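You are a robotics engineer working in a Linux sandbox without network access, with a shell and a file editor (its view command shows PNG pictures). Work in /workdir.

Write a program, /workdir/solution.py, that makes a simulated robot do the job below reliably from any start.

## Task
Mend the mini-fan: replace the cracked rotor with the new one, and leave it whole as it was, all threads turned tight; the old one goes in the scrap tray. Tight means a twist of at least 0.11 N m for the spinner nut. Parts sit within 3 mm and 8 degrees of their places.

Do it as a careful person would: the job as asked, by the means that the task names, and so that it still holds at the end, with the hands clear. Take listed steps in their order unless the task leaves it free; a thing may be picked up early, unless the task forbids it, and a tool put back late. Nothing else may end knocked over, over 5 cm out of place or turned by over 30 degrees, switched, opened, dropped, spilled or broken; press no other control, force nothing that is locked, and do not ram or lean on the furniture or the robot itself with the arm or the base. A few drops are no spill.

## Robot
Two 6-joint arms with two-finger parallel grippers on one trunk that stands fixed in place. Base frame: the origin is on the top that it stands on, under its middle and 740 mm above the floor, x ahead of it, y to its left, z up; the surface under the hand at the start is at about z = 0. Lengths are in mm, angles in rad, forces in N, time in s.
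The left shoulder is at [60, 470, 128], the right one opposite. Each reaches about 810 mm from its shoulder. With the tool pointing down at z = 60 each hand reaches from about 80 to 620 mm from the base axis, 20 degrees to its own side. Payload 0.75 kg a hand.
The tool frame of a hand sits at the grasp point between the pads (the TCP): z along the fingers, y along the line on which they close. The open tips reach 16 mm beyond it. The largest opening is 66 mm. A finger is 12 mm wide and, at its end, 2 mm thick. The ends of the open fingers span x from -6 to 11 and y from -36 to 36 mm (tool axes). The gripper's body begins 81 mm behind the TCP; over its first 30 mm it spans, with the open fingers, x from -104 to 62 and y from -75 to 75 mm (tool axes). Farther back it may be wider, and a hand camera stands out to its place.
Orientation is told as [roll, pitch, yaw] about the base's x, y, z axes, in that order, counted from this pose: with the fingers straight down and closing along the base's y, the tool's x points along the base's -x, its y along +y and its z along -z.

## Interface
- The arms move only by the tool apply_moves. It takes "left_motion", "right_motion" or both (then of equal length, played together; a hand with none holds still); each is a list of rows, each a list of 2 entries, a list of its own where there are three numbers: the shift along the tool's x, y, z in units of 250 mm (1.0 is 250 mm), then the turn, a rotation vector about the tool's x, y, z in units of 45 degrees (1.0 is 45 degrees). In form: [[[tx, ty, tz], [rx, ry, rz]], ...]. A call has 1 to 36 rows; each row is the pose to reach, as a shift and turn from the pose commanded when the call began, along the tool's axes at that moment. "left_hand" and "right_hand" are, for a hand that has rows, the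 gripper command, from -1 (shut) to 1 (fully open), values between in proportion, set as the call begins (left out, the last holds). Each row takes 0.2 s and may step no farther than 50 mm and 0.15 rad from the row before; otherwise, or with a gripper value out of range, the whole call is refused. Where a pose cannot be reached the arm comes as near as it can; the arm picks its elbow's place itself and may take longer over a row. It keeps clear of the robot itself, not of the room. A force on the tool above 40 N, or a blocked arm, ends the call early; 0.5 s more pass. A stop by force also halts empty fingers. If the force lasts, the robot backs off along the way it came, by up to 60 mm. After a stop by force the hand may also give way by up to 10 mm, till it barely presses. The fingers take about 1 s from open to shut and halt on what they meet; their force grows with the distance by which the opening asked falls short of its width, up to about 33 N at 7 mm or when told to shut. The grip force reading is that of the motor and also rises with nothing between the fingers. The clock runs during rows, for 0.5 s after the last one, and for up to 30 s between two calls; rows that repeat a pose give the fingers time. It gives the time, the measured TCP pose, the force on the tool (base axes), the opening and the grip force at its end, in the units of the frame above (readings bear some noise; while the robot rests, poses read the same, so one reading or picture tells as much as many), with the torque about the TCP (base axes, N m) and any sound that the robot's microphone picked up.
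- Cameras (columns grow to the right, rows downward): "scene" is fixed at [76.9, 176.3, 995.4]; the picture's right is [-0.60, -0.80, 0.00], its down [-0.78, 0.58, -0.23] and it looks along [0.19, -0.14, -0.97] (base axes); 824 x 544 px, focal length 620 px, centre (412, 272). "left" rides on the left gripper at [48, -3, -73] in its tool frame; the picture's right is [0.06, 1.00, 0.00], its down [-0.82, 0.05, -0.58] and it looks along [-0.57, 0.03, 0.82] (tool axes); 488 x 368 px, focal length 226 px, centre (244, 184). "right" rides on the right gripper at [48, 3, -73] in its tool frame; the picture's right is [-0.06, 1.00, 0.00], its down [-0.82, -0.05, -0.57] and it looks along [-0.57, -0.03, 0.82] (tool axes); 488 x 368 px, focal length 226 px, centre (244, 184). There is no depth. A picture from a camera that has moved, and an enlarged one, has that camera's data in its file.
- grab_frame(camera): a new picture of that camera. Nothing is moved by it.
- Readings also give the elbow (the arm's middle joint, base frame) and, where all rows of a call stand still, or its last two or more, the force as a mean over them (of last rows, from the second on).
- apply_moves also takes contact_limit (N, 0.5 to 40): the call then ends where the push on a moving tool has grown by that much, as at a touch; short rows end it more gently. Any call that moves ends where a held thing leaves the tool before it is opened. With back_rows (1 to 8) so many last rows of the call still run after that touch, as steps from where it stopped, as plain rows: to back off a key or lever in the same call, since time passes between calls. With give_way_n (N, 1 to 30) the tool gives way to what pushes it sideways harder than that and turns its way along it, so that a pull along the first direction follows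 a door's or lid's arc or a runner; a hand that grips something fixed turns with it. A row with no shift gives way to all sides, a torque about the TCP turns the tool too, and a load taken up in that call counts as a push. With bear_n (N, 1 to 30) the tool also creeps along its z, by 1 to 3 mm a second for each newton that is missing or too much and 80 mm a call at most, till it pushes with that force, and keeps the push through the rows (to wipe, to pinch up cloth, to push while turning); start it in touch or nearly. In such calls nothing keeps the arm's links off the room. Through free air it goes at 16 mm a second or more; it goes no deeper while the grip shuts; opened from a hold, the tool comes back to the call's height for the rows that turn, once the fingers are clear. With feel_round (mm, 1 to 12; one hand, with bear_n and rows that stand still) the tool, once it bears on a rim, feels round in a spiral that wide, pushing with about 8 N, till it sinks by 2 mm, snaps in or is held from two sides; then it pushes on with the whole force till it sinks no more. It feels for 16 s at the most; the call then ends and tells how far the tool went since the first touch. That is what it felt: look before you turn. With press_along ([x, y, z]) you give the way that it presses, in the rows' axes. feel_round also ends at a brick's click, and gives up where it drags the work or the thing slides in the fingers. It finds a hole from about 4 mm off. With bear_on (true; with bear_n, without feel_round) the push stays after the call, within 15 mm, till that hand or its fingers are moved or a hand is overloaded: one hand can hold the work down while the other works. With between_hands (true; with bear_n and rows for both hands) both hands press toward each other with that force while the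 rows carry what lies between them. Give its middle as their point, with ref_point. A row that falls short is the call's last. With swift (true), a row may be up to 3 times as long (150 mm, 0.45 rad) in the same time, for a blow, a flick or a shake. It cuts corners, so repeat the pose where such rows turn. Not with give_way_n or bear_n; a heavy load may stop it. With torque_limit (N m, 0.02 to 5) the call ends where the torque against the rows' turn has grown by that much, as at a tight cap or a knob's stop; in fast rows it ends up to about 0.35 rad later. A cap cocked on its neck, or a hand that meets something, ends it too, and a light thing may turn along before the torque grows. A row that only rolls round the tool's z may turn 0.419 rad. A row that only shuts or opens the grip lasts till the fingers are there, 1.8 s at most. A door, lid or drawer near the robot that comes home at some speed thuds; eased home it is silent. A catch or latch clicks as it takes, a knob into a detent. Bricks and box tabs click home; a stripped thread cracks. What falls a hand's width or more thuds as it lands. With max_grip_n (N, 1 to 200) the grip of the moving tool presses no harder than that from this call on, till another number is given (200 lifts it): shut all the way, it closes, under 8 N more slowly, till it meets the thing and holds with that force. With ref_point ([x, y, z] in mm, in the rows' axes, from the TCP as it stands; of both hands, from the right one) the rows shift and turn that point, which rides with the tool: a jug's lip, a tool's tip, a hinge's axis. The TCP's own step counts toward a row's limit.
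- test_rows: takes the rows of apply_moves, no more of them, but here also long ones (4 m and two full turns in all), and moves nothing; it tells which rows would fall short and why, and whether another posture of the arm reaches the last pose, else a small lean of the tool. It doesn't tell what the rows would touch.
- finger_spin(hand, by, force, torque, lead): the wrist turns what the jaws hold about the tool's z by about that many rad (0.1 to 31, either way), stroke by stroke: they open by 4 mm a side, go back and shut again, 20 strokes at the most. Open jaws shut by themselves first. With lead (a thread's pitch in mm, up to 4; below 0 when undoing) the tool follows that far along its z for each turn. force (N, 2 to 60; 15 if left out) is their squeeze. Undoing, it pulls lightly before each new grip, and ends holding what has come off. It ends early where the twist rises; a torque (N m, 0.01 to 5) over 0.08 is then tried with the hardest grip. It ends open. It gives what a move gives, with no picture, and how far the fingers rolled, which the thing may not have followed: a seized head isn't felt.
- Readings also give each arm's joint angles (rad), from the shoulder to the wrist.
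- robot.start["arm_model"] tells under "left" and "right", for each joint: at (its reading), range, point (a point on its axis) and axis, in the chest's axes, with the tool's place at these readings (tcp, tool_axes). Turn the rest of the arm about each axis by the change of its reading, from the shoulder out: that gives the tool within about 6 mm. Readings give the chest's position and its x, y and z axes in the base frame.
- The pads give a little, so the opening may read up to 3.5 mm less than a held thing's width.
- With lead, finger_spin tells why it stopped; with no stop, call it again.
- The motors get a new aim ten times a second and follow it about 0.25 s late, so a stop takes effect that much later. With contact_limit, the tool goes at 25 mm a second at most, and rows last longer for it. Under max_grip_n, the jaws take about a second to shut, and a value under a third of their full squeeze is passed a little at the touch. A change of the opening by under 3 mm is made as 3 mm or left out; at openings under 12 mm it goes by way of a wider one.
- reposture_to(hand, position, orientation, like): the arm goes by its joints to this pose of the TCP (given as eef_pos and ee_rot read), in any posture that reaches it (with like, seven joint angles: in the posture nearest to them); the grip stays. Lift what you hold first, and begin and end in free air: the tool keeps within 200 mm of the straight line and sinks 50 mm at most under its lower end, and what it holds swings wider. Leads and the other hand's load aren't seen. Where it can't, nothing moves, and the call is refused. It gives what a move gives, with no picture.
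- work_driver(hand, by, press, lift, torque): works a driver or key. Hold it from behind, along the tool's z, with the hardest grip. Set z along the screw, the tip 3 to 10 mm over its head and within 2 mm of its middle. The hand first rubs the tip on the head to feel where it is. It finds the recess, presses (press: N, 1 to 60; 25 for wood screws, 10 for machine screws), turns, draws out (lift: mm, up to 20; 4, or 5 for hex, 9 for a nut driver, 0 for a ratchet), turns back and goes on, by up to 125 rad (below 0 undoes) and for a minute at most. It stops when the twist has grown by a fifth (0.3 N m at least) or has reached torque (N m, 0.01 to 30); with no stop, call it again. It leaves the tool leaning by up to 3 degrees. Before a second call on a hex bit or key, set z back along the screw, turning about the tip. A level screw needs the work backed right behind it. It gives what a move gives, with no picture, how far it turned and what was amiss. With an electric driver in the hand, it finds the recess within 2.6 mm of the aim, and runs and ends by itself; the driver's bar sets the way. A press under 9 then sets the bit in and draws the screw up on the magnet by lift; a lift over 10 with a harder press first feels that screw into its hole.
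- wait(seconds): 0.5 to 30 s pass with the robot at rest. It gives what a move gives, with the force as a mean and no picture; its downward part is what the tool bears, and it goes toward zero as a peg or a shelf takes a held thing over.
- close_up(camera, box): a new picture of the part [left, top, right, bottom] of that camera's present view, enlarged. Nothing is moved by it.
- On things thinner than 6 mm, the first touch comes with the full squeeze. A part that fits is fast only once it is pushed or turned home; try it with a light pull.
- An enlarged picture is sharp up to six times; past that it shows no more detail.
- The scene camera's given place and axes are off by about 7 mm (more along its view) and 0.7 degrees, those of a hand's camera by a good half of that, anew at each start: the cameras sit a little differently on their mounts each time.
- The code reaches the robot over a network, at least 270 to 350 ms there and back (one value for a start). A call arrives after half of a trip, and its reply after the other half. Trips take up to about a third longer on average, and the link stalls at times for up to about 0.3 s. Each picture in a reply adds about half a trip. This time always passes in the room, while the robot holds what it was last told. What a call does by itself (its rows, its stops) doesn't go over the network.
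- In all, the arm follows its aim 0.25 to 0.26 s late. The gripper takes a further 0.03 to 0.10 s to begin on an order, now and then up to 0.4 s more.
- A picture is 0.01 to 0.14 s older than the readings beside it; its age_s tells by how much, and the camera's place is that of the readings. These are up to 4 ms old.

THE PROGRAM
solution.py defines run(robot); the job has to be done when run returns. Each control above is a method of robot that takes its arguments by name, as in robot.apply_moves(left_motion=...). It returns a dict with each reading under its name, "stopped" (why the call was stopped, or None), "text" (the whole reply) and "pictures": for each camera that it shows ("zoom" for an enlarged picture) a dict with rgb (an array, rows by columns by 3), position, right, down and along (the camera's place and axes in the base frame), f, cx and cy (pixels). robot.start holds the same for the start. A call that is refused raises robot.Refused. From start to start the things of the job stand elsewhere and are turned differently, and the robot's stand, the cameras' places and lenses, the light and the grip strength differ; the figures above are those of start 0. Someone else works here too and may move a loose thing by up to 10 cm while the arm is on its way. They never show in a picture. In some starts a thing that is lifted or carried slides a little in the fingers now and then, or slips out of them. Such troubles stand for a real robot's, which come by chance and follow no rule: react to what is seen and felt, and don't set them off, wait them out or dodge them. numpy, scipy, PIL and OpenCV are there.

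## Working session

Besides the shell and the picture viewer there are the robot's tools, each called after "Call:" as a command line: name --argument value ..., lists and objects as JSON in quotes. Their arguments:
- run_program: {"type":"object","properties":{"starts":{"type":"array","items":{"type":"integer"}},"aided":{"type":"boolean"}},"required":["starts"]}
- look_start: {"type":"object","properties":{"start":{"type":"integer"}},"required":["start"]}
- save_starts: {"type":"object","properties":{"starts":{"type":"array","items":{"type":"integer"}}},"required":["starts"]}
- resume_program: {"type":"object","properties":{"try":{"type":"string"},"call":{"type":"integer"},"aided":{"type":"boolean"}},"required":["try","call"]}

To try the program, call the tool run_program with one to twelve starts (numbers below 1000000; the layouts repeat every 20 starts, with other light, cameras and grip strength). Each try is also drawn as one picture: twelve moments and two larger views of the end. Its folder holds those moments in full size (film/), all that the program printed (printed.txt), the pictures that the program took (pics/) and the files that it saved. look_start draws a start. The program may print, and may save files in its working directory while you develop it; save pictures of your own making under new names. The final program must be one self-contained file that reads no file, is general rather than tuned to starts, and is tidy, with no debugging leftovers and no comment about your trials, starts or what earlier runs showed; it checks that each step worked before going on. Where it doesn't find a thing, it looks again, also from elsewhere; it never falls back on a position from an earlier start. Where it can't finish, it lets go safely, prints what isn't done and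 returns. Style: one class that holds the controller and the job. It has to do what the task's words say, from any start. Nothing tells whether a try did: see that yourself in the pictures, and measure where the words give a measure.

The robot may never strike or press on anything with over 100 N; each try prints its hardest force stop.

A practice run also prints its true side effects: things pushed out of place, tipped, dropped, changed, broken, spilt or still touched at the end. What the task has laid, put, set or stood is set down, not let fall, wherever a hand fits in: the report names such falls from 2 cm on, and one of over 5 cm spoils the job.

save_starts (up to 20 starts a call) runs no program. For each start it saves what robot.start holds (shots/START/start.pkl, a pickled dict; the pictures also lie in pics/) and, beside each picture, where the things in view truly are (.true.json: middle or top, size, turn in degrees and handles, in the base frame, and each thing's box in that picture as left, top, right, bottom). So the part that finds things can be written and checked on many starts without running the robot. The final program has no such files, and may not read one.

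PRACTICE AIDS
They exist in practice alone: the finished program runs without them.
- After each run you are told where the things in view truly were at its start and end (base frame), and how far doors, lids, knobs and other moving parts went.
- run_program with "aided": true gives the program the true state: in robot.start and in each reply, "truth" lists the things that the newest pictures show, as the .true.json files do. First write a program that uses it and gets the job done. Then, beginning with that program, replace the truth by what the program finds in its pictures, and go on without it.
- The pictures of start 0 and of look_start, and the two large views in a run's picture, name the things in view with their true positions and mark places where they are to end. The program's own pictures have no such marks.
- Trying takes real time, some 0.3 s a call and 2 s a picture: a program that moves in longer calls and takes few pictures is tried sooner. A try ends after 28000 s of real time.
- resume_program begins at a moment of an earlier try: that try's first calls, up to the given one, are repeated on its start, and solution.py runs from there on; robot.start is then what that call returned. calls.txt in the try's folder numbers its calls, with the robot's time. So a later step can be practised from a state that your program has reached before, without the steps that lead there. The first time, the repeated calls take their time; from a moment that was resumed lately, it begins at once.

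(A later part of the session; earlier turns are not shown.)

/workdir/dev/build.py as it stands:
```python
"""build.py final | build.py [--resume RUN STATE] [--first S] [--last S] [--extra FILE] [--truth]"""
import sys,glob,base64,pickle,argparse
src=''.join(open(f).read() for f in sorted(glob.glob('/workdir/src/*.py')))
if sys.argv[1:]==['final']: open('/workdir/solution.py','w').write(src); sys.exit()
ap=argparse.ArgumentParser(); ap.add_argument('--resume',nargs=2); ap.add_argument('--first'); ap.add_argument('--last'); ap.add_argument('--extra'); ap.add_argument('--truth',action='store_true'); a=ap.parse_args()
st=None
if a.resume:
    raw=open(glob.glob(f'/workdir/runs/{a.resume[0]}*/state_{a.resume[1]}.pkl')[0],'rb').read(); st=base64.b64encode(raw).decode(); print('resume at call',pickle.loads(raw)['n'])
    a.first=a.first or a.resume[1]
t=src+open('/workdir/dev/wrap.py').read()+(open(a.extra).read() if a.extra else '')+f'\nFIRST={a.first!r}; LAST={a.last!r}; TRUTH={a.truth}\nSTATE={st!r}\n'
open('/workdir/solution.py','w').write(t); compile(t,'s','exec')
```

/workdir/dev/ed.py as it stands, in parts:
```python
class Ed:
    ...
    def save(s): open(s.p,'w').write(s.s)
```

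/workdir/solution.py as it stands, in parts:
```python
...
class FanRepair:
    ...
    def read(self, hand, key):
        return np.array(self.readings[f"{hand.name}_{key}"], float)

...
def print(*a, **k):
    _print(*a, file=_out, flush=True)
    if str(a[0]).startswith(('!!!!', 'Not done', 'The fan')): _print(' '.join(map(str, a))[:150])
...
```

```bash
cd /workdir; for d in runs/044_*; do n=$(grep -n "left the fingers" $d/log.txt | head -1 | cut -d: -f1); echo "$d $(sed -n "$n,\$p" $d/log.txt | grep -m2 '^     truth' | tail -1 | grep -oE '(cra|new|collar|mini-fan)\[[^ ]*' | tr '\n' ' ')"; done; d=runs/044_start23; n=$(grep -n "left the fingers" $d/log.txt | head -1 | cut -d: -f1); sed -n "$n,\$p" $d/log.txt | grep -v -E "back_off|ease_hold" | grep -v -E 'fit#.* s=0\.[0-6]' | sed -E 's/truth.*(cra[^ ]*).*/T \1/' | cut -c1-150 | uniq | head -48
```

```text
runs/044_start22 new[310,249,20]y34t0 collar[235,112,12]y-106t0 cra[359,40,76]y-94t0 mini-fan[356,41,57]y-92t0 
runs/044_start23 new[398,274,20]y93t0 cra[356,41,76]y-88t0 mini-fan[352,41,57]y-87t0 
runs/044_start24 new[136,40,12]y-84t0 cra[356,-8,76]y-97t0 mini-fan[353,-7,57]y-94t0 
runs/044_start25 new[274,268,20]y120t0 collar[304,41,92]y-94t0 cra[307,42,76]y-90t0 mini-fan[304,42,57]y-91t0 
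runs/044_start26 new[79,90,12]y-134t0 cra[303,-17,112]y-81t48 mini-fan[305,-9,57]y-92t0 
runs/044_start27 new[377,128,93]y124t42 collar[233,210,12]y-90t0 cra[128,-33,12]y-93t0 mini-fan[356,139,57]y-90t0 
runs/044_start28 new[358,266,20]y-53t0 collar[236,114,12]y-89t0 cra[372,60,90]y-36t42 mini-fan[352,41,57]y-89t0 
runs/044_start29 new[87,105,12]y-46t0 cra[283,0,94]y-121t44 mini-fan[303,-11,57]y-93t0 
runs/044_start31 new[325,6,89]y45t46 cra[359,-277,24]y-94t0 mini-fan[350,-11,57]y-93t0 
runs/044_start32 new[379,258,20]y-104t0 cra[336,45,93]y-107t41 mini-fan[358,41,57]y-92t0 
runs/044_start33 new[360,269,20]y120t0 collar[272,173,12]y-86t0 cra[353,41,76]y-84t0 mini-fan[349,40,57]y-84t0 
runs/044_start38 new[514,440,18]y-18t9 collar[232,207,12]y-94t0 cra[340,158,93]y-75t42 mini-fan[357,141,57]y-92t0 
!!!!  the cracked rotor left the fingers @ remove_old_rotor:1221 lift_off:1521 drop:1516 set_gap:598 send:512
remove_old_rotor: the cracked rotor left the fingers
==== remove_old_rotor from call 154 t=313.2
155 l move<reach<travel p=[356.7  33.3 196.4] e=[ 0.5 -1.7 -0.5] q6=0.98 F=[ 5.3 -7.6  1.9] Mz=0.01 gap=66.1   
     T cra[356,41,76]y-88t0
     fit#156 HUB s=0.75/158 pos=[351.8  34.8  85. ] d=[ 0.1 -0.3  0.1] ax=[ 2.  -0.7] tool=[  4.8   1.4 111.5] lean=[-2.  -0.7]
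     fit#156 HUB s=0.75/158 pos=[351.7  34.8  85.2] d=[4.  4.2 0.3] ax=[ 2.1 -0.7] tool=[  4.8   1.4 111.4] lean=[-2.1 -0.7]
     fit#156 HUB s=0.75/158 pos=[351.8  34.8  84.8] d=[-5.5 -1.4 -0.1] ax=[ 1.8 -0.8] tool=[  4.8   1.4 111.7] lean=[-1.9 -0.8]
157 l move<reach<travel p=[353.4  32.8 130.2] e=[-0.6 -1.3 -0.7] q6=0.70 F=[-0.6  1.5  0.9] Mz=0.03 gap=54.0   
158 l move<reach<travel p=[354.6  34.6 107.7] e=[ 0.6  0.5 -1.3] q6=0.71 F=[ 0.9 -1.6  1.7] Mz=0.0 gap=54.0   
     T cra[356,41,76]y-88t0
     fit#159 HUB s=0.81/172 pos=[352.6  35.9  84.6] d=[ 0.8  1.1 -0.4] ax=[0.4 0.1] tool=[ 1.   0.7 22.8] lean=[1.8 0.4]
160 l move<straddle<grasp p=[353.8  36.6  91.4] e=[-0.3  1.1 -1.7] q6=0.71 F=[ 3.8 -4.7 -0.6] Mz=0.03 gap=54.0   
161 l move<straddle<grasp p=[353.2  34.7  93.9] e=[-0.9 -0.8  0.8] q6=0.72 F=[ 1.5 -2.3 -1.3] Mz=-0.03 gap=54.0   
162 l set_gap<shut_on<grasp p=[354.7  35.4  97.1] q6=0.72 F=[-2.2  4.9 -3.1] Mz=-0.03 gap=35.3   
163 l move<reach<take p=[353.1  36.  145.5] e=[-1.6  0.6 -2.1] q6=0.70 F=[-0.2  1.  -2.5] Mz=0.01 gap=0.8  stopped in row 5 (left hand): the held thin
!!!!  the cracked rotor left the fingers @ remove_old_rotor:1222 park:1007 take:947 reach:559 move:540 send:512
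remove_old_rotor: the cracked rotor left the fingers
==== remove_old_rotor from call 167 t=335.4
168 l move<reach<travel p=[354.6  35.7 196.8] e=[ 0.  -0.3 -0.1] q6=0.99 F=[-4.7  5.7 -3.6] Mz=0.01 gap=66.1   
     T cra[356,41,76]y-83t0
     fit#169 HUB s=0.77/163 pos=[351.6  34.9  85.1] d=[-0.1 -0.2  0.2] ax=[ 1.  -0.8] tool=[  2.5  -0.4 112.1] lean=[-0.9 -0.8]
     fit#169 HUB s=0.77/164 pos=[351.6  34.9  84.9] d=[-5.7 -1.3 -0. ] ax=[ 0.9 -0.8] tool=[  2.5  -0.4 112.3] lean=[-0.7 -0.9]
     fit#169 HUB s=0.76/162 pos=[351.5  34.9  85.2] d=[3.8 4.3 0.3] ax=[ 1.1 -0.7] tool=[  2.5  -0.4 112. ] lean=[-1.  -0.8]
170 l move<reach<travel p=[352.2  34.2 110.1] e=[-1.3 -0.4  1.3] q6=1.02 F=[ 0.4 -2.2  2.2] Mz=-0.03 gap=54.0   
     T cra[356,41,76]y-83t0
     fit#171 HUB s=0.86/182 pos=[352.6  36.1  84.9] d=[ 1.   1.2 -0. ] ax=[0.2 0.1] tool=[-1.   2.  25.3] lean=[0.5 0.3]
172 l move<straddle<grasp p=[356.3  35.7  96. ] e=[ 2.2 -0.4  2.7] q6=1.02 F=[ 2.4 -4.3  1.1] Mz=0.0 gap=54.0   
173 l move<straddle<grasp p=[354.3  36.6  90.7] e=[ 0.2  0.5 -2.6] q6=1.02 F=[ 4.1 -5.7  0.9] Mz=0.01 gap=54.0   
174 l move<straddle<grasp p=[352.6  36.4  93.1] e=[-1.5  0.3 -0.2] q6=1.02 F=[-0.4  1.4 -2.3] Mz=0.0 gap=54.0   
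175 l set_gap<shut_on<grasp p=[352.7  35.6  95.4] q6=1.01 F=[ 0.9 -1.7  0.6] Mz=0.0 gap=36.1   
176 l move<reach<take p=[351.9  35.1 141.8] e=[-0.8 -0.5 -3.8] q6=0.99 F=[ 0.9 -0.1 -3. ] Mz=0.02 gap=36.1   
177 l move<reach<travel p=[351.8  35.2 149.8] e=[-0.1  0.1  2.4] q6=0.99 F=[ 1.   0.6 -2.2] Mz=0.01 gap=36.1   
178 l move<reach<travel p=[123.6 -31.1 145.6] e=[-0.5  0.9 -1.8] q6=1.48 F=[ 0.3  6.6 -2.5] Mz=-0.04 gap=36.1   
179 l move<reach<travel p=[124.3 -33.7  66.7] e=[ 0.2 -1.7  2.2] q6=1.50 F=[ 0.1 -1.3  1.4] Mz=0.02 gap=36.1   
     T cra[129,-27,49]y-78t2
     fit#180 HUB s=0.82/146 pos=[124.8 -34.1  56.3] d=[ 0.6 -0.4  0.1] ax=[-0.4  0.3] tool=[-0.8 -0.1 10.4] lean=[0.3 0.2]
181 l move<touch_down<set_down p=[123.4 -32.   53.6] e=[-0.1 -0.4 -0.8] q6=1.50 F=[-0.2 -1.1  1.3] Mz=0.03 gap=36.1 {'contact_limit': 8}  
182 l move<touch_down<set_down p=[123.3 -31.3  29.9] e=[-0.2  0.3 11.5] q6=1.51 F=[-0.2  1.6  1. ] Mz=0.04 gap=36.1 {'contact_limit': 4} stopped in ro
183 l move<release<set_down p=[123.5 -29.5  31.6] e=[0.2 1.8 1.7] q6=1.51 F=[0.2 4.2 0.1] Mz=-0.02 gap=50.2   
184 l move<reach<release p=[124.1 -29.1  57. ] e=[ 0.3  0.9 -2.1] q6=1.50 F=[-0.9 -1.  -1.7] Mz=0.0 gap=50.2   
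==== fit_new_rotor from call 184 t=368.2
185 l move<reach<travel p=[123.8 -29.3 131.4] e=[-0.3 -0.2  0.5] q6=1.48 F=[ 0.1 -1.5 -2.5] Mz=0.0 gap=50.2   
186 l move<reach<travel p=[398.8 273.2 125.1] e=[-0.8 -2.3 -5.8] q6=0.56 F=[-2.2  2.2  0.3] Mz=0.05 gap=66.1   
187 l move<reach<travel p=[400.6 276.2  96.3] e=[ 1.   0.7 -1.7] q6=0.58 F=[ 1.  -0.3  1.6] Mz=0.02 gap=66.1   
     T cra[127,-24,12]y-77t0
     fit#188 HUB s=0.84/178 pos=[401.3 273.9  31.7] d=[ 0.4  0.1 -0.3] ax=[2.7 0.1] tool=[-1.5 -2.  64.2] lean=[-2.3  0.1]
189 l move<reach<travel p=[404.6 274.1  53.8] e=[ 0.6  0.2 -1.8] q6=0.56 F=[-0.1  0.1  1.3] Mz=0.01 gap=54.0   
```

```bash
cd /workdir; python3 dev/build.py final; cp solution.py /tmp/final_v3.py; rm -rf /tmp/src_045; cp -r src /tmp/src_045; awk 'length>120' solution.py; python3 -m pyflakes solution.py 2>&1 | head; python3 -c "import ast;ast.parse(open('solution.py').read())"; grep -n -i -E "truth|open\(|pickle|debug|start [0-9]|trial|todo" solution.py; grep -c . solution.py; grep -n "print(" solution.py; python3 - <<'E'
import re,ast
s=open('/workdir/solution.py').read(); t=ast.parse(s)
names=[n.name for n in ast.walk(t) if isinstance(n,ast.FunctionDef)]+[x.id for n in t.body if isinstance(n,ast.Assign) for tg in n.targets for x in ast.walk(tg) if isinstance(x,ast.Name)]
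print('unused:',[n for n in names if len(re.findall(r'\b'+n+r'\b',s))<2])
E
```

```text
python3.13: No module named pyflakes
257:            trials = np.linalg.solve(rows @ rows.transpose(0, 2, 1) + np.eye(5),
259:            trials[0] = 0
261:            miss = ((trials @ slope[some].T)[..., None] - offset[some]).astype(np.float32)
263:            x = trials[np.argmax(votes * (1 - 0.01 * ((trials + gone) ** 2).sum(1)))]
1212
1389:            print(f"{action.__name__}: {trouble}")
1408:                print("Not done:", ", ".join(s.__name__.replace("_", " ") for s in steps[done:]))
1410:        print("The fan is mended, and the cracked rotor lies in the scrap tray.")
unused: ['__init__']
```

Call:
run_program --starts '[40018,41116,42209,43306,44404,45511,46602,47705,48808,49914,50017,51119]'

```text
start 40018: the program ran to its end; ended at 635 s after 337 calls; force stops 0; side effects: none; picture: runs/045_start40018/film.png
truly, at the start (base frame, mm): new rotor middle [511.0, 439.0, 18.0], turned -16.0 degrees; spinner nut middle [355.0, 140.0, 104.0], turned -90.0 degrees; fan guard middle [355.0, 140.0, 110.0], turned -90.0 degrees; cracked rotor middle [358.0, 140.0, 76.0], turned -90.0 degrees; mini-fan middle [355.0, 140.0, 57.0], turned -90.0 degrees; brown project board middle [355.0, 130.0, 11.0], turned -90.0 degrees; scrap tray middle [355.0, -125.0, 22.0], turned -90.0 degrees; leaflet middle [615.0, 130.0, 133.0], turned -90.0 degrees; leaflet middle [567.0, -870.0, 373.0], turned -90.0 degrees
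truly, at the end (base frame, mm): new rotor middle [357.0, 143.0, 76.0], turned -2.0 degrees; spinner nut middle [356.0, 140.0, 104.0], turned 45.0 degrees; fan guard middle [356.0, 140.0, 110.0], turned -91.0 degrees; cracked rotor middle [362.0, -128.0, 24.0], turned -90.0 degrees; scrap tray top [356.0, -123.0, 12.0], turned -90.0 degrees; mini-fan middle [356.0, 140.0, 57.0], turned -92.0 degrees; brown project board middle [356.0, 132.0, 11.0], turned -90.0 degrees; scrap tray middle [356.0, -123.0, 22.0], turned -90.0 degrees
The fan is mended, and the cracked rotor lies in the scrap tray.

start 41116: the program ran to its end; ended at 656 s after 342 calls; force stops 0; side effects: none; picture: runs/045_start41116/film.png
truly, at the start (base frame, mm): new rotor middle [363.0, 233.0, 20.0], turned 60.0 degrees; spinner nut middle [355.0, -60.0, 104.0], turned -90.0 degrees; fan guard middle [355.0, -60.0, 110.0], turned -90.0 degrees; cracked rotor middle [358.0, -60.0, 76.0], turned -90.0 degrees; scrap tray top [355.0, -325.0, 12.0], turned -90.0 degrees; mini-fan middle [355.0, -60.0, 57.0], turned -90.0 degrees; brown project board middle [355.0, -70.0, 11.0], turned -90.0 degrees; scrap tray middle [355.0, -325.0, 22.0], turned -90.0 degrees; leaflet middle [622.0, -76.0, 133.0], turned -90.0 degrees
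truly, at the end (base frame, mm): new rotor middle [353.0, -54.0, 76.0], turned 60.0 degrees; brass collar middle [355.0, -56.0, 92.0], turned -110.0 degrees; spinner nut middle [355.0, -55.0, 104.0], turned 140.0 degrees; fan guard middle [355.0, -55.0, 110.0], turned -94.0 degrees; cracked rotor middle [359.0, -324.0, 24.0], turned -81.0 degrees; scrap tray top [356.0, -327.0, 12.0], turned -90.0 degrees; scrap tray middle [356.0, -327.0, 22.0], turned -90.0 degrees; mini-fan middle [355.0, -55.0, 57.0], turned -93.0 degrees; teal t-shirt middle [358.0, 523.0, 44.0], its own corners (two of the hem, then the upper outer ends) [[350.0, 617.0, 4.0], [377.0, 513.0, 2.0], [229.0, 604.0, 12.0], [417.0, 592.0, 1.0]], the middle of its top edge [326.0, 413.0, 4.0], 12% lying open; brown project board middle [356.0, -72.0, 11.0], turned -90.0 degrees
The fan is mended, and the cracked rotor lies in the scrap tray.

start 42209: the program ran to its end; ended at 656 s after 357 calls; force stops 0; side effects: none; picture: runs/045_start42209/film.png
truly, at the start (base frame, mm): new rotor middle [334.0, 249.0, 20.0], turned -46.0 degrees; brass collar middle [305.0, -10.0, 92.0], turned -90.0 degrees; spinner nut middle [305.0, -10.0, 104.0], turned -90.0 degrees; fan guard middle [305.0, -10.0, 110.0], turned -90.0 degrees; cracked rotor middle [308.0, -10.0, 76.0], turned -90.0 degrees; scrap tray top [305.0, -275.0, 12.0], turned -90.0 degrees; mini-fan middle [305.0, -10.0, 57.0], turned -90.0 degrees; scrap tray middle [305.0, -275.0, 22.0], turned -90.0 degrees; brown project board middle [305.0, -20.0, 11.0], turned -90.0 degrees; leaflet middle [567.0, -37.0, 133.0], turned -89.0 degrees
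truly, at the end (base frame, mm): new rotor middle [306.0, -5.0, 76.0], turned -42.0 degrees; brass collar middle [304.0, -7.0, 92.0], turned -109.0 degrees; spinner nut middle [304.0, -7.0, 104.0], turned 152.0 degrees; fan guard middle [304.0, -7.0, 110.0], turned -92.0 degrees; cracked rotor middle [308.0, -275.0, 24.0], turned -104.0 degrees; scrap tray top [306.0, -276.0, 12.0], turned -90.0 degrees; scrap tray middle [306.0, -276.0, 22.0], turned -90.0 degrees; teal t-shirt middle [308.0, 573.0, 44.0], its own corners (two of the hem, then the upper outer ends) [[300.0, 667.0, 4.0], [327.0, 563.0, 2.0], [179.0, 654.0, 12.0], [367.0, 642.0, 1.0]], the middle of its top edge [276.0, 463.0, 4.0], 12% lying open; mini-fan middle [304.0, -7.0, 57.0], turned -92.0 degrees; brown project board middle [306.0, -22.0, 11.0], turned -90.0 degrees
The fan is mended, and the cracked rotor lies in the scrap tray.

start 43306: the program ran to its end; ended at 631 s after 345 calls; force stops 0; side effects: none; picture: runs/045_start43306/film.png
truly, at the start (base frame, mm): new rotor middle [335.0, 219.0, 20.0], turned -135.0 degrees; spinner nut middle [305.0, -10.0, 104.0], turned -90.0 degrees; fan guard middle [305.0, -10.0, 110.0], turned -90.0 degrees; cracked rotor middle [308.0, -10.0, 76.0], turned -90.0 degrees; scrap tray top [305.0, -275.0, 12.0], turned -90.0 degrees; mini-fan middle [305.0, -10.0, 57.0], turned -90.0 degrees; brown project board middle [305.0, -20.0, 11.0], turned -90.0 degrees; scrap tray middle [305.0, -275.0, 22.0], turned -90.0 degrees; leaflet middle [564.0, -10.0, 133.0], turned -90.0 degrees
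truly, at the end (base frame, mm): new rotor middle [299.0, -12.0, 76.0], turned -154.0 degrees; brass collar middle [297.0, -9.0, 92.0], turned -93.0 degrees; spinner nut middle [297.0, -9.0, 104.0], turned 179.0 degrees; fan guard middle [297.0, -9.0, 110.0], turned -92.0 degrees; cracked rotor middle [309.0, -272.0, 24.0], turned -78.0 degrees; scrap tray top [306.0, -276.0, 12.0], turned -90.0 degrees; scrap tray middle [306.0, -276.0, 22.0], turned -90.0 degrees; mini-fan middle [297.0, -9.0, 57.0], turned -93.0 degrees; brown project board middle [306.0, -21.0, 11.0], turned -90.0 degrees; teal t-shirt middle [307.0, 573.0, 44.0], its own corners (two of the hem, then the upper outer ends) [[299.0, 667.0, 4.0], [326.0, 563.0, 2.0], [179.0, 654.0, 12.0], [367.0, 642.0, 1.0]], the middle of its top edge [276.0, 463.0, 4.0], 12% lying open
The fan is mended, and the cracked rotor lies in the scrap tray.

start 44404: the program ran to its end; ended at 661 s after 352 calls; force stops 0; side effects: none; picture: runs/045_start44404/film.png
truly, at the start (base frame, mm): new rotor middle [400.0, 211.0, 20.0], turned -84.0 degrees; brass collar middle [355.0, -10.0, 92.0], turned -90.0 degrees; spinner nut middle [355.0, -10.0, 104.0], turned -90.0 degrees; fan guard middle [355.0, -10.0, 110.0], turned -90.0 degrees; cracked rotor middle [358.0, -10.0, 76.0], turned -90.0 degrees; scrap tray top [355.0, -275.0, 12.0], turned -90.0 degrees; mini-fan middle [355.0, -10.0, 57.0], turned -90.0 degrees; scrap tray middle [355.0, -275.0, 22.0], turned -90.0 degrees; brown project board middle [355.0, -20.0, 11.0], turned -90.0 degrees; leaflet middle [615.0, -20.0, 133.0], turned -90.0 degrees
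truly, at the end (base frame, mm): new rotor middle [354.0, -9.0, 76.0], turned -81.0 degrees; spinner nut middle [351.0, -9.0, 104.0], turned -137.0 degrees; fan guard middle [351.0, -9.0, 110.0], turned -95.0 degrees; cracked rotor middle [358.0, -276.0, 24.0], turned -93.0 degrees; scrap tray top [356.0, -276.0, 12.0], turned -90.0 degrees; scrap tray middle [356.0, -276.0, 22.0], turned -90.0 degrees; teal t-shirt middle [358.0, 573.0, 44.0], its own corners (two of the hem, then the upper outer ends) [[350.0, 667.0, 4.0], [377.0, 563.0, 2.0], [229.0, 654.0, 12.0], [417.0, 642.0, 1.0]], the middle of its top edge [326.0, 463.0, 4.0], 12% lying open; mini-fan middle [351.0, -9.0, 57.0], turned -95.0 degrees; brown project board middle [356.0, -21.0, 11.0], turned -90.0 degrees
The fan is mended, and the cracked rotor lies in the scrap tray.

start 45511: the program ran to its end; ended at 629 s after 342 calls; force stops 0; side effects: none; picture: runs/045_start45511/film.png
truly, at the start (base frame, mm): new rotor middle [331.0, 186.0, 20.0], turned 23.0 degrees; brass collar middle [355.0, -10.0, 92.0], turned -90.0 degrees; spinner nut middle [355.0, -10.0, 104.0], turned -90.0 degrees; fan guard middle [355.0, -10.0, 110.0], turned -90.0 degrees; cracked rotor middle [358.0, -10.0, 76.0], turned -90.0 degrees; scrap tray top [355.0, -275.0, 12.0], turned -90.0 degrees; mini-fan middle [355.0, -10.0, 57.0], turned -90.0 degrees; scrap tray middle [355.0, -275.0, 22.0], turned -90.0 degrees; brown project board middle [355.0, -20.0, 11.0], turned -90.0 degrees; leaflet middle [622.0, 2.0, 133.0], turned -90.0 degrees
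truly, at the end (base frame, mm): new rotor middle [349.0, -8.0, 76.0], turned 22.0 degrees; brass collar middle [350.0, -11.0, 92.0], turned -93.0 degrees; spinner nut middle [351.0, -11.0, 104.0], turned -162.0 degrees; fan guard middle [351.0, -11.0, 110.0], turned -94.0 degrees; cracked rotor middle [357.0, -278.0, 24.0], turned -93.0 degrees; scrap tray top [356.0, -277.0, 12.0], turned -90.0 degrees; scrap tray middle [356.0, -277.0, 22.0], turned -90.0 degrees; mini-fan middle [351.0, -11.0, 57.0], turned -93.0 degrees; teal t-shirt middle [358.0, 573.0, 44.0], its own corners (two of the hem, then the upper outer ends) [[350.0, 667.0, 4.0], [377.0, 563.0, 2.0], [229.0, 654.0, 12.0], [417.0, 642.0, 1.0]], the middle of its top edge [326.0, 463.0, 4.0], 12% lying open; brown project board middle [356.0, -22.0, 11.0], turned -90.0 degrees
The fan is mended, and the cracked rotor lies in the scrap tray.

start 46602: the program ran to its end; ended at 622 s after 334 calls; force stops 0; side effects: none; picture: runs/045_start46602/film.png
truly, at the start (base frame, mm): new rotor middle [309.0, 248.0, 20.0], turned 34.0 degrees; brass collar middle [355.0, 40.0, 92.0], turned -90.0 degrees; spinner nut middle [355.0, 40.0, 104.0], turned -90.0 degrees; fan guard middle [355.0, 40.0, 110.0], turned -90.0 degrees; cracked rotor middle [358.0, 40.0, 76.0], turned -90.0 degrees; scrap tray top [355.0, -225.0, 12.0], turned -90.0 degrees; mini-fan middle [355.0, 40.0, 57.0], turned -90.0 degrees; scrap tray middle [355.0, -225.0, 22.0], turned -90.0 degrees; brown project board middle [355.0, 30.0, 11.0], turned -90.0 degrees; leaflet middle [619.0, 17.0, 133.0], turned -90.0 degrees
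truly, at the end (base frame, mm): new rotor middle [351.0, 47.0, 76.0], turned 33.0 degrees; brass collar middle [353.0, 44.0, 92.0], turned -77.0 degrees; spinner nut middle [353.0, 44.0, 104.0], turned 64.0 degrees; fan guard middle [353.0, 44.0, 110.0], turned -92.0 degrees; cracked rotor middle [355.0, -229.0, 24.0], turned -100.0 degrees; scrap tray top [356.0, -223.0, 12.0], turned -90.0 degrees; scrap tray middle [356.0, -223.0, 22.0], turned -90.0 degrees; mini-fan middle [353.0, 44.0, 57.0], turned -92.0 degrees; brown project board middle [356.0, 32.0, 11.0], turned -90.0 degrees; teal t-shirt middle [358.0, 623.0, 44.0], its own corners (two of the hem, then the upper outer ends) [[350.0, 717.0, 4.0], [377.0, 613.0, 2.0], [229.0, 704.0, 12.0], [417.0, 692.0, 1.0]], the middle of its top edge [326.0, 513.0, 4.0], 12% lying open
The fan is mended, and the cracked rotor lies in the scrap tray.

start 47705: the program ran to its end; ended at 658 s after 348 calls; force stops 0; side effects: none; picture: runs/045_start47705/film.png
truly, at the start (base frame, mm): new rotor middle [274.0, 268.0, 20.0], turned 119.0 degrees; brass collar middle [305.0, 40.0, 92.0], turned -90.0 degrees; spinner nut middle [305.0, 40.0, 104.0], turned -90.0 degrees; fan guard middle [305.0, 40.0, 110.0], turned -90.0 degrees; cracked rotor middle [308.0, 40.0, 76.0], turned -90.0 degrees; scrap tray top [305.0, -225.0, 12.0], turned -90.0 degrees; mini-fan middle [305.0, 40.0, 57.0], turned -90.0 degrees; scrap tray middle [305.0, -225.0, 22.0], turned -90.0 degrees; brown project board middle [305.0, 30.0, 11.0], turned -90.0 degrees; leaflet middle [568.0, 16.0, 133.0], turned -90.0 degrees; teal t-shirt middle [308.0, 623.0, 44.0], its own corners (two of the hem, then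 the upper outer ends) [[300.0, 717.0, 4.0], [327.0, 613.0, 2.0], [179.0, 704.0, 12.0], [367.0, 692.0, 1.0]], the middle of its top edge [276.0, 513.0, 4.0], 12% lying open
truly, at the end (base frame, mm): new rotor middle [304.0, 37.0, 76.0], turned -174.0 degrees; fan guard middle [304.0, 40.0, 110.0], turned -90.0 degrees; cracked rotor middle [315.0, -226.0, 24.0], turned -110.0 degrees; scrap tray top [306.0, -223.0, 12.0], turned -90.0 degrees; scrap tray middle [306.0, -223.0, 22.0], turned -90.0 degrees; mini-fan middle [304.0, 40.0, 57.0], turned -91.0 degrees; brown project board middle [306.0, 32.0, 11.0], turned -90.0 degrees; teal t-shirt middle [308.0, 623.0, 44.0], its own corners (two of the hem, then the upper outer ends) [[300.0, 717.0, 4.0], [327.0, 613.0, 2.0], [179.0, 704.0, 12.0], [367.0, 692.0, 1.0]], the middle of its top edge [276.0, 513.0, 4.0], 12% lying open
The fan is mended, and the cracked rotor lies in the scrap tray.

start 48808: the program ran to its end; ended at 685 s after 376 calls; force stops 0; side effects: none; picture: runs/045_start48808/film.png
truly, at the start (base frame, mm): new rotor middle [358.0, 265.0, 20.0], turned -53.0 degrees; brass collar middle [355.0, 40.0, 92.0], turned -90.0 degrees; spinner nut middle [355.0, 40.0, 104.0], turned -90.0 degrees; fan guard middle [355.0, 40.0, 110.0], turned -90.0 degrees; cracked rotor middle [358.0, 40.0, 76.0], turned -90.0 degrees; scrap tray top [355.0, -225.0, 12.0], turned -90.0 degrees; scrap tray middle [355.0, -225.0, 22.0], turned -90.0 degrees; mini-fan middle [355.0, 40.0, 57.0], turned -90.0 degrees; brown project board middle [355.0, 30.0, 11.0], turned -90.0 degrees; leaflet middle [615.0, 30.0, 133.0], turned -90.0 degrees
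truly, at the end (base frame, mm): new rotor middle [354.0, 40.0, 76.0], turned -53.0 degrees; fan guard middle [352.0, 39.0, 110.0], turned -88.0 degrees; cracked rotor middle [353.0, -222.0, 24.0], turned -87.0 degrees; scrap tray top [356.0, -223.0, 12.0], turned -90.0 degrees; scrap tray middle [356.0, -223.0, 22.0], turned -90.0 degrees; mini-fan middle [352.0, 39.0, 57.0], turned -88.0 degrees; brown project board middle [356.0, 32.0, 11.0], turned -90.0 degrees; teal t-shirt middle [358.0, 623.0, 44.0], its own corners (two of the hem, then the upper outer ends) [[350.0, 717.0, 4.0], [377.0, 613.0, 2.0], [229.0, 704.0, 12.0], [417.0, 692.0, 1.0]], the middle of its top edge [326.0, 513.0, 4.0], 12% lying open
The fan is mended, and the cracked rotor lies in the scrap tray.

start 49914: the program ran to its end; ended at 634 s after 338 calls; force stops 0; side effects: none; picture: runs/045_start49914/film.png
truly, at the start (base frame, mm): new rotor middle [362.0, 270.0, 20.0], turned 12.0 degrees; brass collar middle [355.0, 40.0, 92.0], turned -90.0 degrees; spinner nut middle [355.0, 40.0, 104.0], turned -90.0 degrees; fan guard middle [355.0, 40.0, 110.0], turned -90.0 degrees; cracked rotor middle [358.0, 40.0, 76.0], turned -90.0 degrees; scrap tray top [355.0, -225.0, 12.0], turned -90.0 degrees; scrap tray middle [355.0, -225.0, 22.0], turned -90.0 degrees; mini-fan middle [355.0, 40.0, 57.0], turned -90.0 degrees; brown project board middle [355.0, 30.0, 11.0], turned -90.0 degrees; leaflet middle [615.0, 30.0, 133.0], turned -90.0 degrees
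truly, at the end (base frame, mm): new rotor middle [351.0, 42.0, 76.0], turned 10.0 degrees; spinner nut middle [351.0, 39.0, 104.0], turned -180.0 degrees; fan guard middle [351.0, 39.0, 110.0], turned -85.0 degrees; cracked rotor middle [350.0, -216.0, 24.0], turned -85.0 degrees; scrap tray top [355.0, -224.0, 12.0], turned -90.0 degrees; scrap tray middle [355.0, -224.0, 22.0], turned -90.0 degrees; mini-fan middle [351.0, 39.0, 57.0], turned -84.0 degrees; brown project board middle [355.0, 31.0, 11.0], turned -90.0 degrees; teal t-shirt middle [357.0, 623.0, 44.0], its own corners (two of the hem, then the upper outer ends) [[349.0, 717.0, 4.0], [376.0, 613.0, 2.0], [229.0, 704.0, 12.0], [417.0, 692.0, 1.0]], the middle of its top edge [326.0, 513.0, 4.0], 12% lying open
The fan is mended, and the cracked rotor lies in the scrap tray.

start 50017: the program ran to its end; ended at 671 s after 344 calls; force stops 0; side effects: none; picture: runs/045_start50017/film.png
truly, at the start (base frame, mm): new rotor middle [347.0, 209.0, 20.0], turned -177.0 degrees; brass collar middle [355.0, 40.0, 92.0], turned -90.0 degrees; spinner nut middle [355.0, 40.0, 104.0], turned -90.0 degrees; fan guard middle [355.0, 40.0, 110.0], turned -90.0 degrees; cracked rotor middle [358.0, 40.0, 76.0], turned -90.0 degrees; scrap tray top [355.0, -225.0, 12.0], turned -90.0 degrees; scrap tray middle [355.0, -225.0, 22.0], turned -90.0 degrees; mini-fan middle [355.0, 40.0, 57.0], turned -90.0 degrees; brown project board middle [355.0, 30.0, 11.0], turned -90.0 degrees; leaflet middle [615.0, 30.0, 133.0], turned -90.0 degrees
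truly, at the end (base frame, mm): new rotor middle [361.0, 34.0, 76.0], turned -177.0 degrees; fan guard middle [361.0, 37.0, 110.0], turned -91.0 degrees; cracked rotor middle [367.0, -223.0, 24.0], turned -92.0 degrees; scrap tray top [356.0, -223.0, 12.0], turned -90.0 degrees; scrap tray middle [356.0, -223.0, 22.0], turned -90.0 degrees; mini-fan middle [361.0, 37.0, 57.0], turned -90.0 degrees; brown project board middle [356.0, 32.0, 11.0], turned -90.0 degrees; teal t-shirt middle [357.0, 623.0, 44.0], its own corners (two of the hem, then the upper outer ends) [[349.0, 717.0, 4.0], [376.0, 613.0, 2.0], [229.0, 704.0, 12.0], [417.0, 692.0, 1.0]], the middle of its top edge [326.0, 513.0, 4.0], 12% lying open
The fan is mended, and the cracked rotor lies in the scrap tray.

start 51119: the program ran to its end; ended at 671 s after 352 calls; force stops 0; side effects: none; picture: runs/045_start51119/film.png
truly, at the start (base frame, mm): new rotor middle [340.0, 266.0, 20.0], turned 83.0 degrees; brass collar middle [355.0, 40.0, 92.0], turned -90.0 degrees; spinner nut middle [355.0, 40.0, 104.0], turned -90.0 degrees; fan guard middle [355.0, 40.0, 110.0], turned -90.0 degrees; cracked rotor middle [358.0, 40.0, 76.0], turned -90.0 degrees; scrap tray top [355.0, -225.0, 12.0], turned -90.0 degrees; mini-fan middle [355.0, 40.0, 57.0], turned -90.0 degrees; scrap tray middle [355.0, -225.0, 22.0], turned -90.0 degrees; brown project board middle [355.0, 30.0, 11.0], turned -90.0 degrees; leaflet middle [617.0, 46.0, 133.0], turned -89.0 degrees
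truly, at the end (base frame, mm): new rotor middle [347.0, 38.0, 76.0], turned 82.0 degrees; spinner nut middle [351.0, 38.0, 104.0], turned 31.0 degrees; fan guard middle [351.0, 38.0, 110.0], turned -86.0 degrees; cracked rotor middle [357.0, -222.0, 24.0], turned -85.0 degrees; scrap tray top [356.0, -223.0, 12.0], turned -90.0 degrees; scrap tray middle [356.0, -223.0, 22.0], turned -90.0 degrees; mini-fan middle [351.0, 38.0, 57.0], turned -86.0 degrees; brown project board middle [356.0, 31.0, 11.0], turned -90.0 degrees; teal t-shirt middle [357.0, 623.0, 44.0], its own corners (two of the hem, then the upper outer ends) [[349.0, 717.0, 4.0], [376.0, 613.0, 2.0], [229.0, 704.0, 12.0], [417.0, 692.0, 1.0]], the middle of its top edge [326.0, 513.0, 4.0], 12% lying open
The fan is mended, and the cracked rotor lies in the scrap tray.
```

```bash
cd /workdir; cmp solution.py /tmp/final_v3.py && echo same_as_v3; for d in runs/045_*; do cmp -s solution.py $d/solution.py && echo -n "$d same | " || echo -n "$d DIFFERS | "; wc -l < $d/printed.txt | tr '\n' ' '; cat $d/printed.txt; done; cat dev/nutsheet.py; python3 dev/nutsheet.py 045; tail -5 runs/045_start48808/calls.txt | cut -c1-200
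```

```text
same_as_v3
runs/045_start40018 same | 1 The fan is mended, and the cracked rotor lies in the scrap tray.
runs/045_start41116 same | 1 The fan is mended, and the cracked rotor lies in the scrap tray.
runs/045_start42209 same | 1 The fan is mended, and the cracked rotor lies in the scrap tray.
runs/045_start43306 same | 1 The fan is mended, and the cracked rotor lies in the scrap tray.
runs/045_start44404 same | 1 The fan is mended, and the cracked rotor lies in the scrap tray.
runs/045_start45511 same | 1 The fan is mended, and the cracked rotor lies in the scrap tray.
runs/045_start46602 same | 1 The fan is mended, and the cracked rotor lies in the scrap tray.
runs/045_start47705 same | 1 The fan is mended, and the cracked rotor lies in the scrap tray.
runs/045_start48808 same | 1 The fan is mended, and the cracked rotor lies in the scrap tray.
runs/045_start49914 same | 1 The fan is mended, and the cracked rotor lies in the scrap tray.
runs/045_start50017 same | 1 The fan is mended, and the cracked rotor lies in the scrap tray.
runs/045_start51119 same | 1 The fan is mended, and the cracked rotor lies in the scrap tray.
import sys,glob,os
import numpy as np, cv2
from PIL import Image, ImageDraw
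runs=sorted(glob.glob(f'/workdir/runs/{sys.argv[1]}_start*'))
tiles=[]
for r in runs:
    pics=sorted(glob.glob(r+'/pics/*zoom*.png'))
    best=None
    for p in pics[::-1]:
        im=np.array(Image.open(p).convert('RGB'))
        hsv=cv2.cvtColor(im.astype(np.float32)/255,cv2.COLOR_RGB2HSV)
        o=((np.abs(hsv[...,0]-23)<14)&(hsv[...,1]>0.6)).mean()
        b=((np.abs(hsv[...,0]-217)<25)&(hsv[...,1]>0.3)).mean()
        if o>0.08 and b>0.05:
            best=p;break
    im=Image.open(best).convert('RGB').resize((320,240))
    ImageDraw.Draw(im).text((4,4),os.path.basename(r)+' '+os.path.basename(best),fill='yellow')
    tiles.append(im)
W=4;H=(len(tiles)+3)//4
s=Image.new('RGB',(320*W,240*H))
for i,t in enumerate(tiles): s.paste(t,(320*(i%W),240*(i//W)))
s.save('/tmp/v.png')
372 677.6 s apply_moves
373 679.5 s apply_moves
374 679.9 s grab_frame
375 681.5 s apply_moves
376 684.8 s apply_moves
```

View /workdir/runs/045_start48808/film.png

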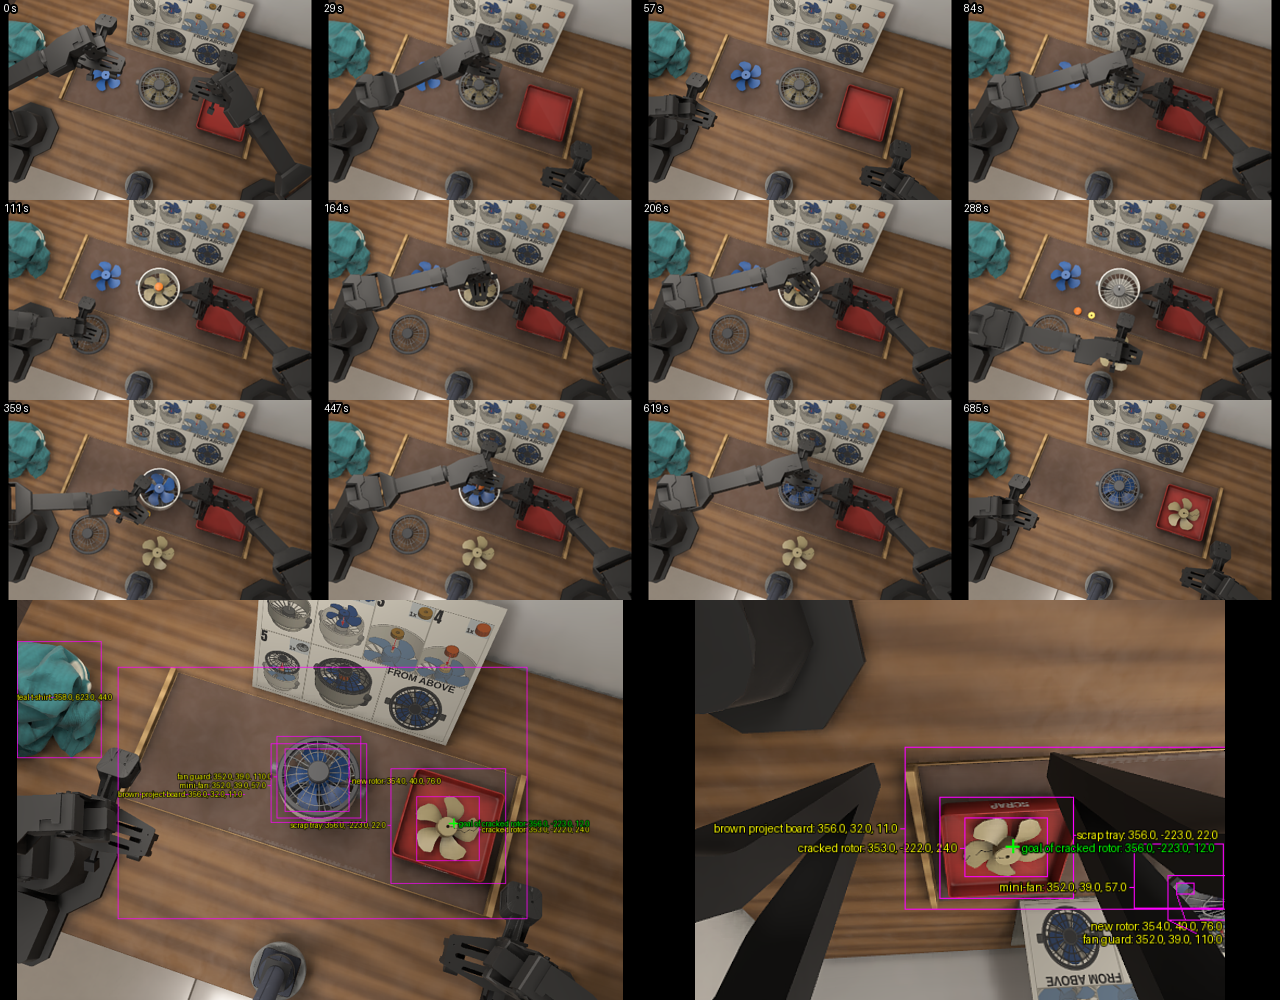

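View /tmp/v.png

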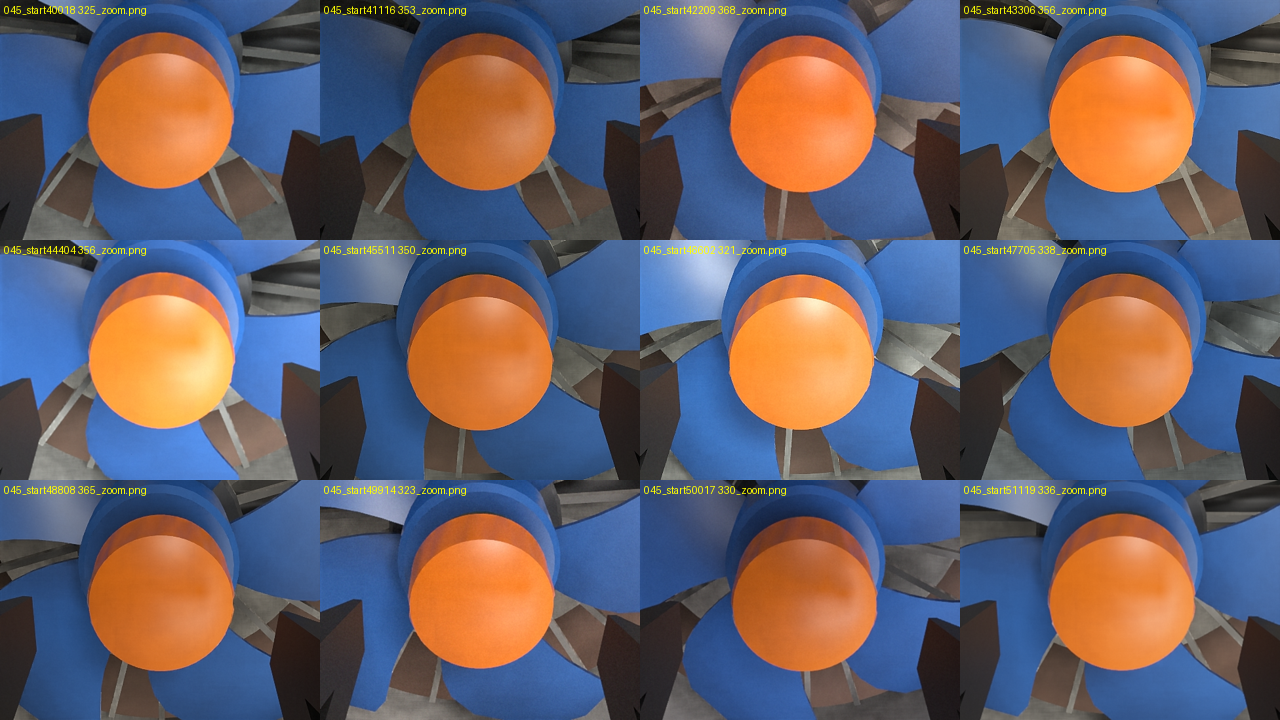

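```bash
cd /workdir; python3 - <<'E'
import glob,os
from PIL import Image, ImageDraw
runs=sorted(glob.glob('runs/045_start*'))
s=Image.new('RGB',(412*4,272*3))
for i,r in enumerate(runs):
    im=Image.open(sorted(glob.glob(r+'/film/*.png'))[-1]).convert('RGB').resize((412,272))
    ImageDraw.Draw(im).text((4,4),os.path.basename(r),fill='yellow'); s.paste(im,(412*(i%4),272*(i//4)))
s.save('/tmp/ends.png')
E
```

```text
(no output)
```

View /tmp/ends.png

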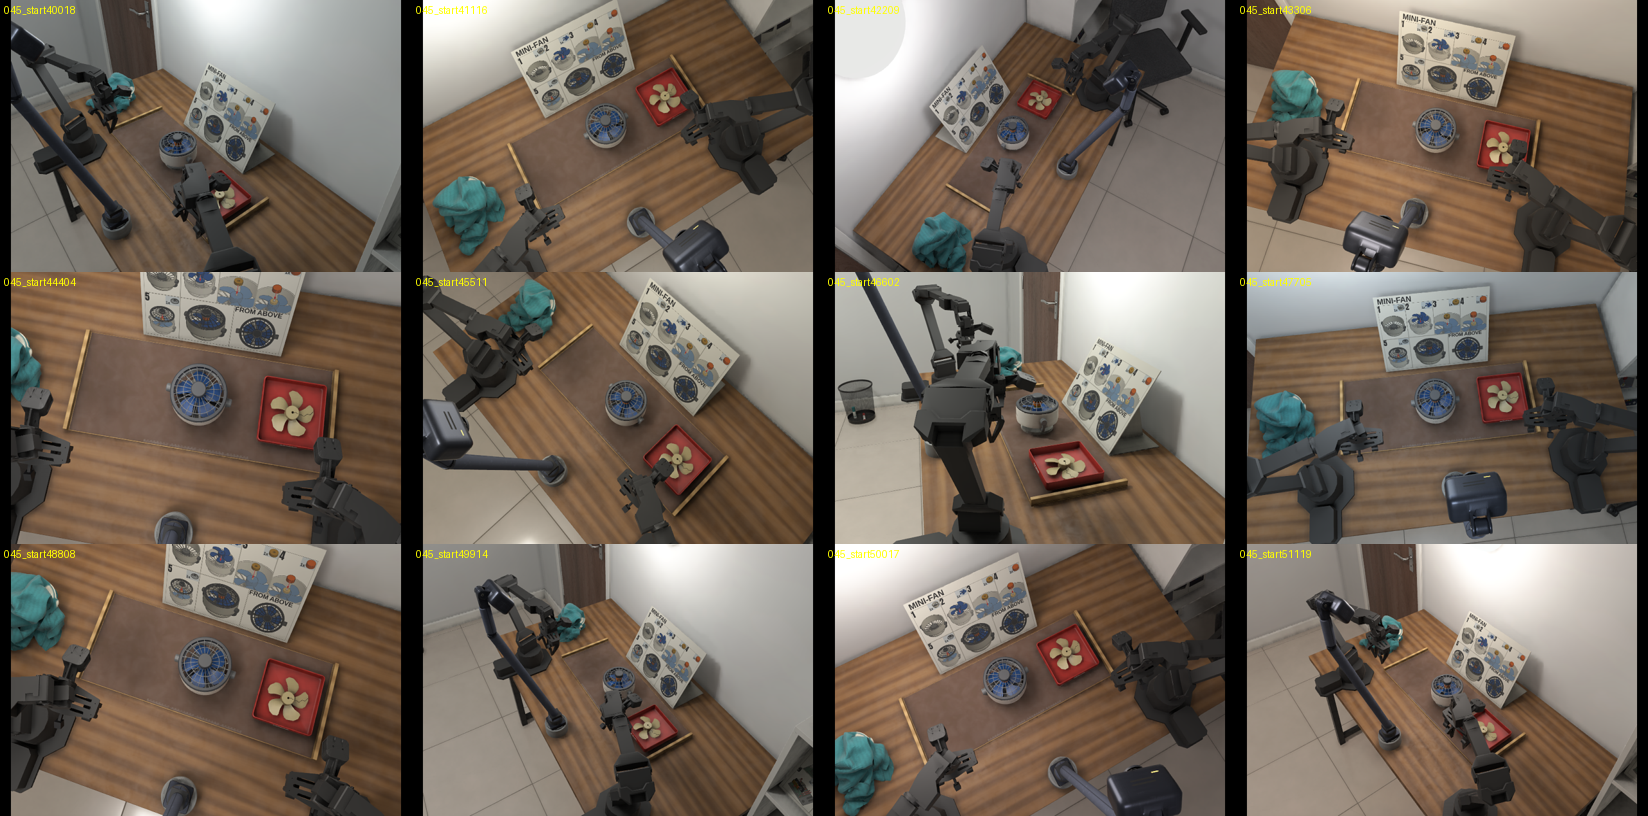

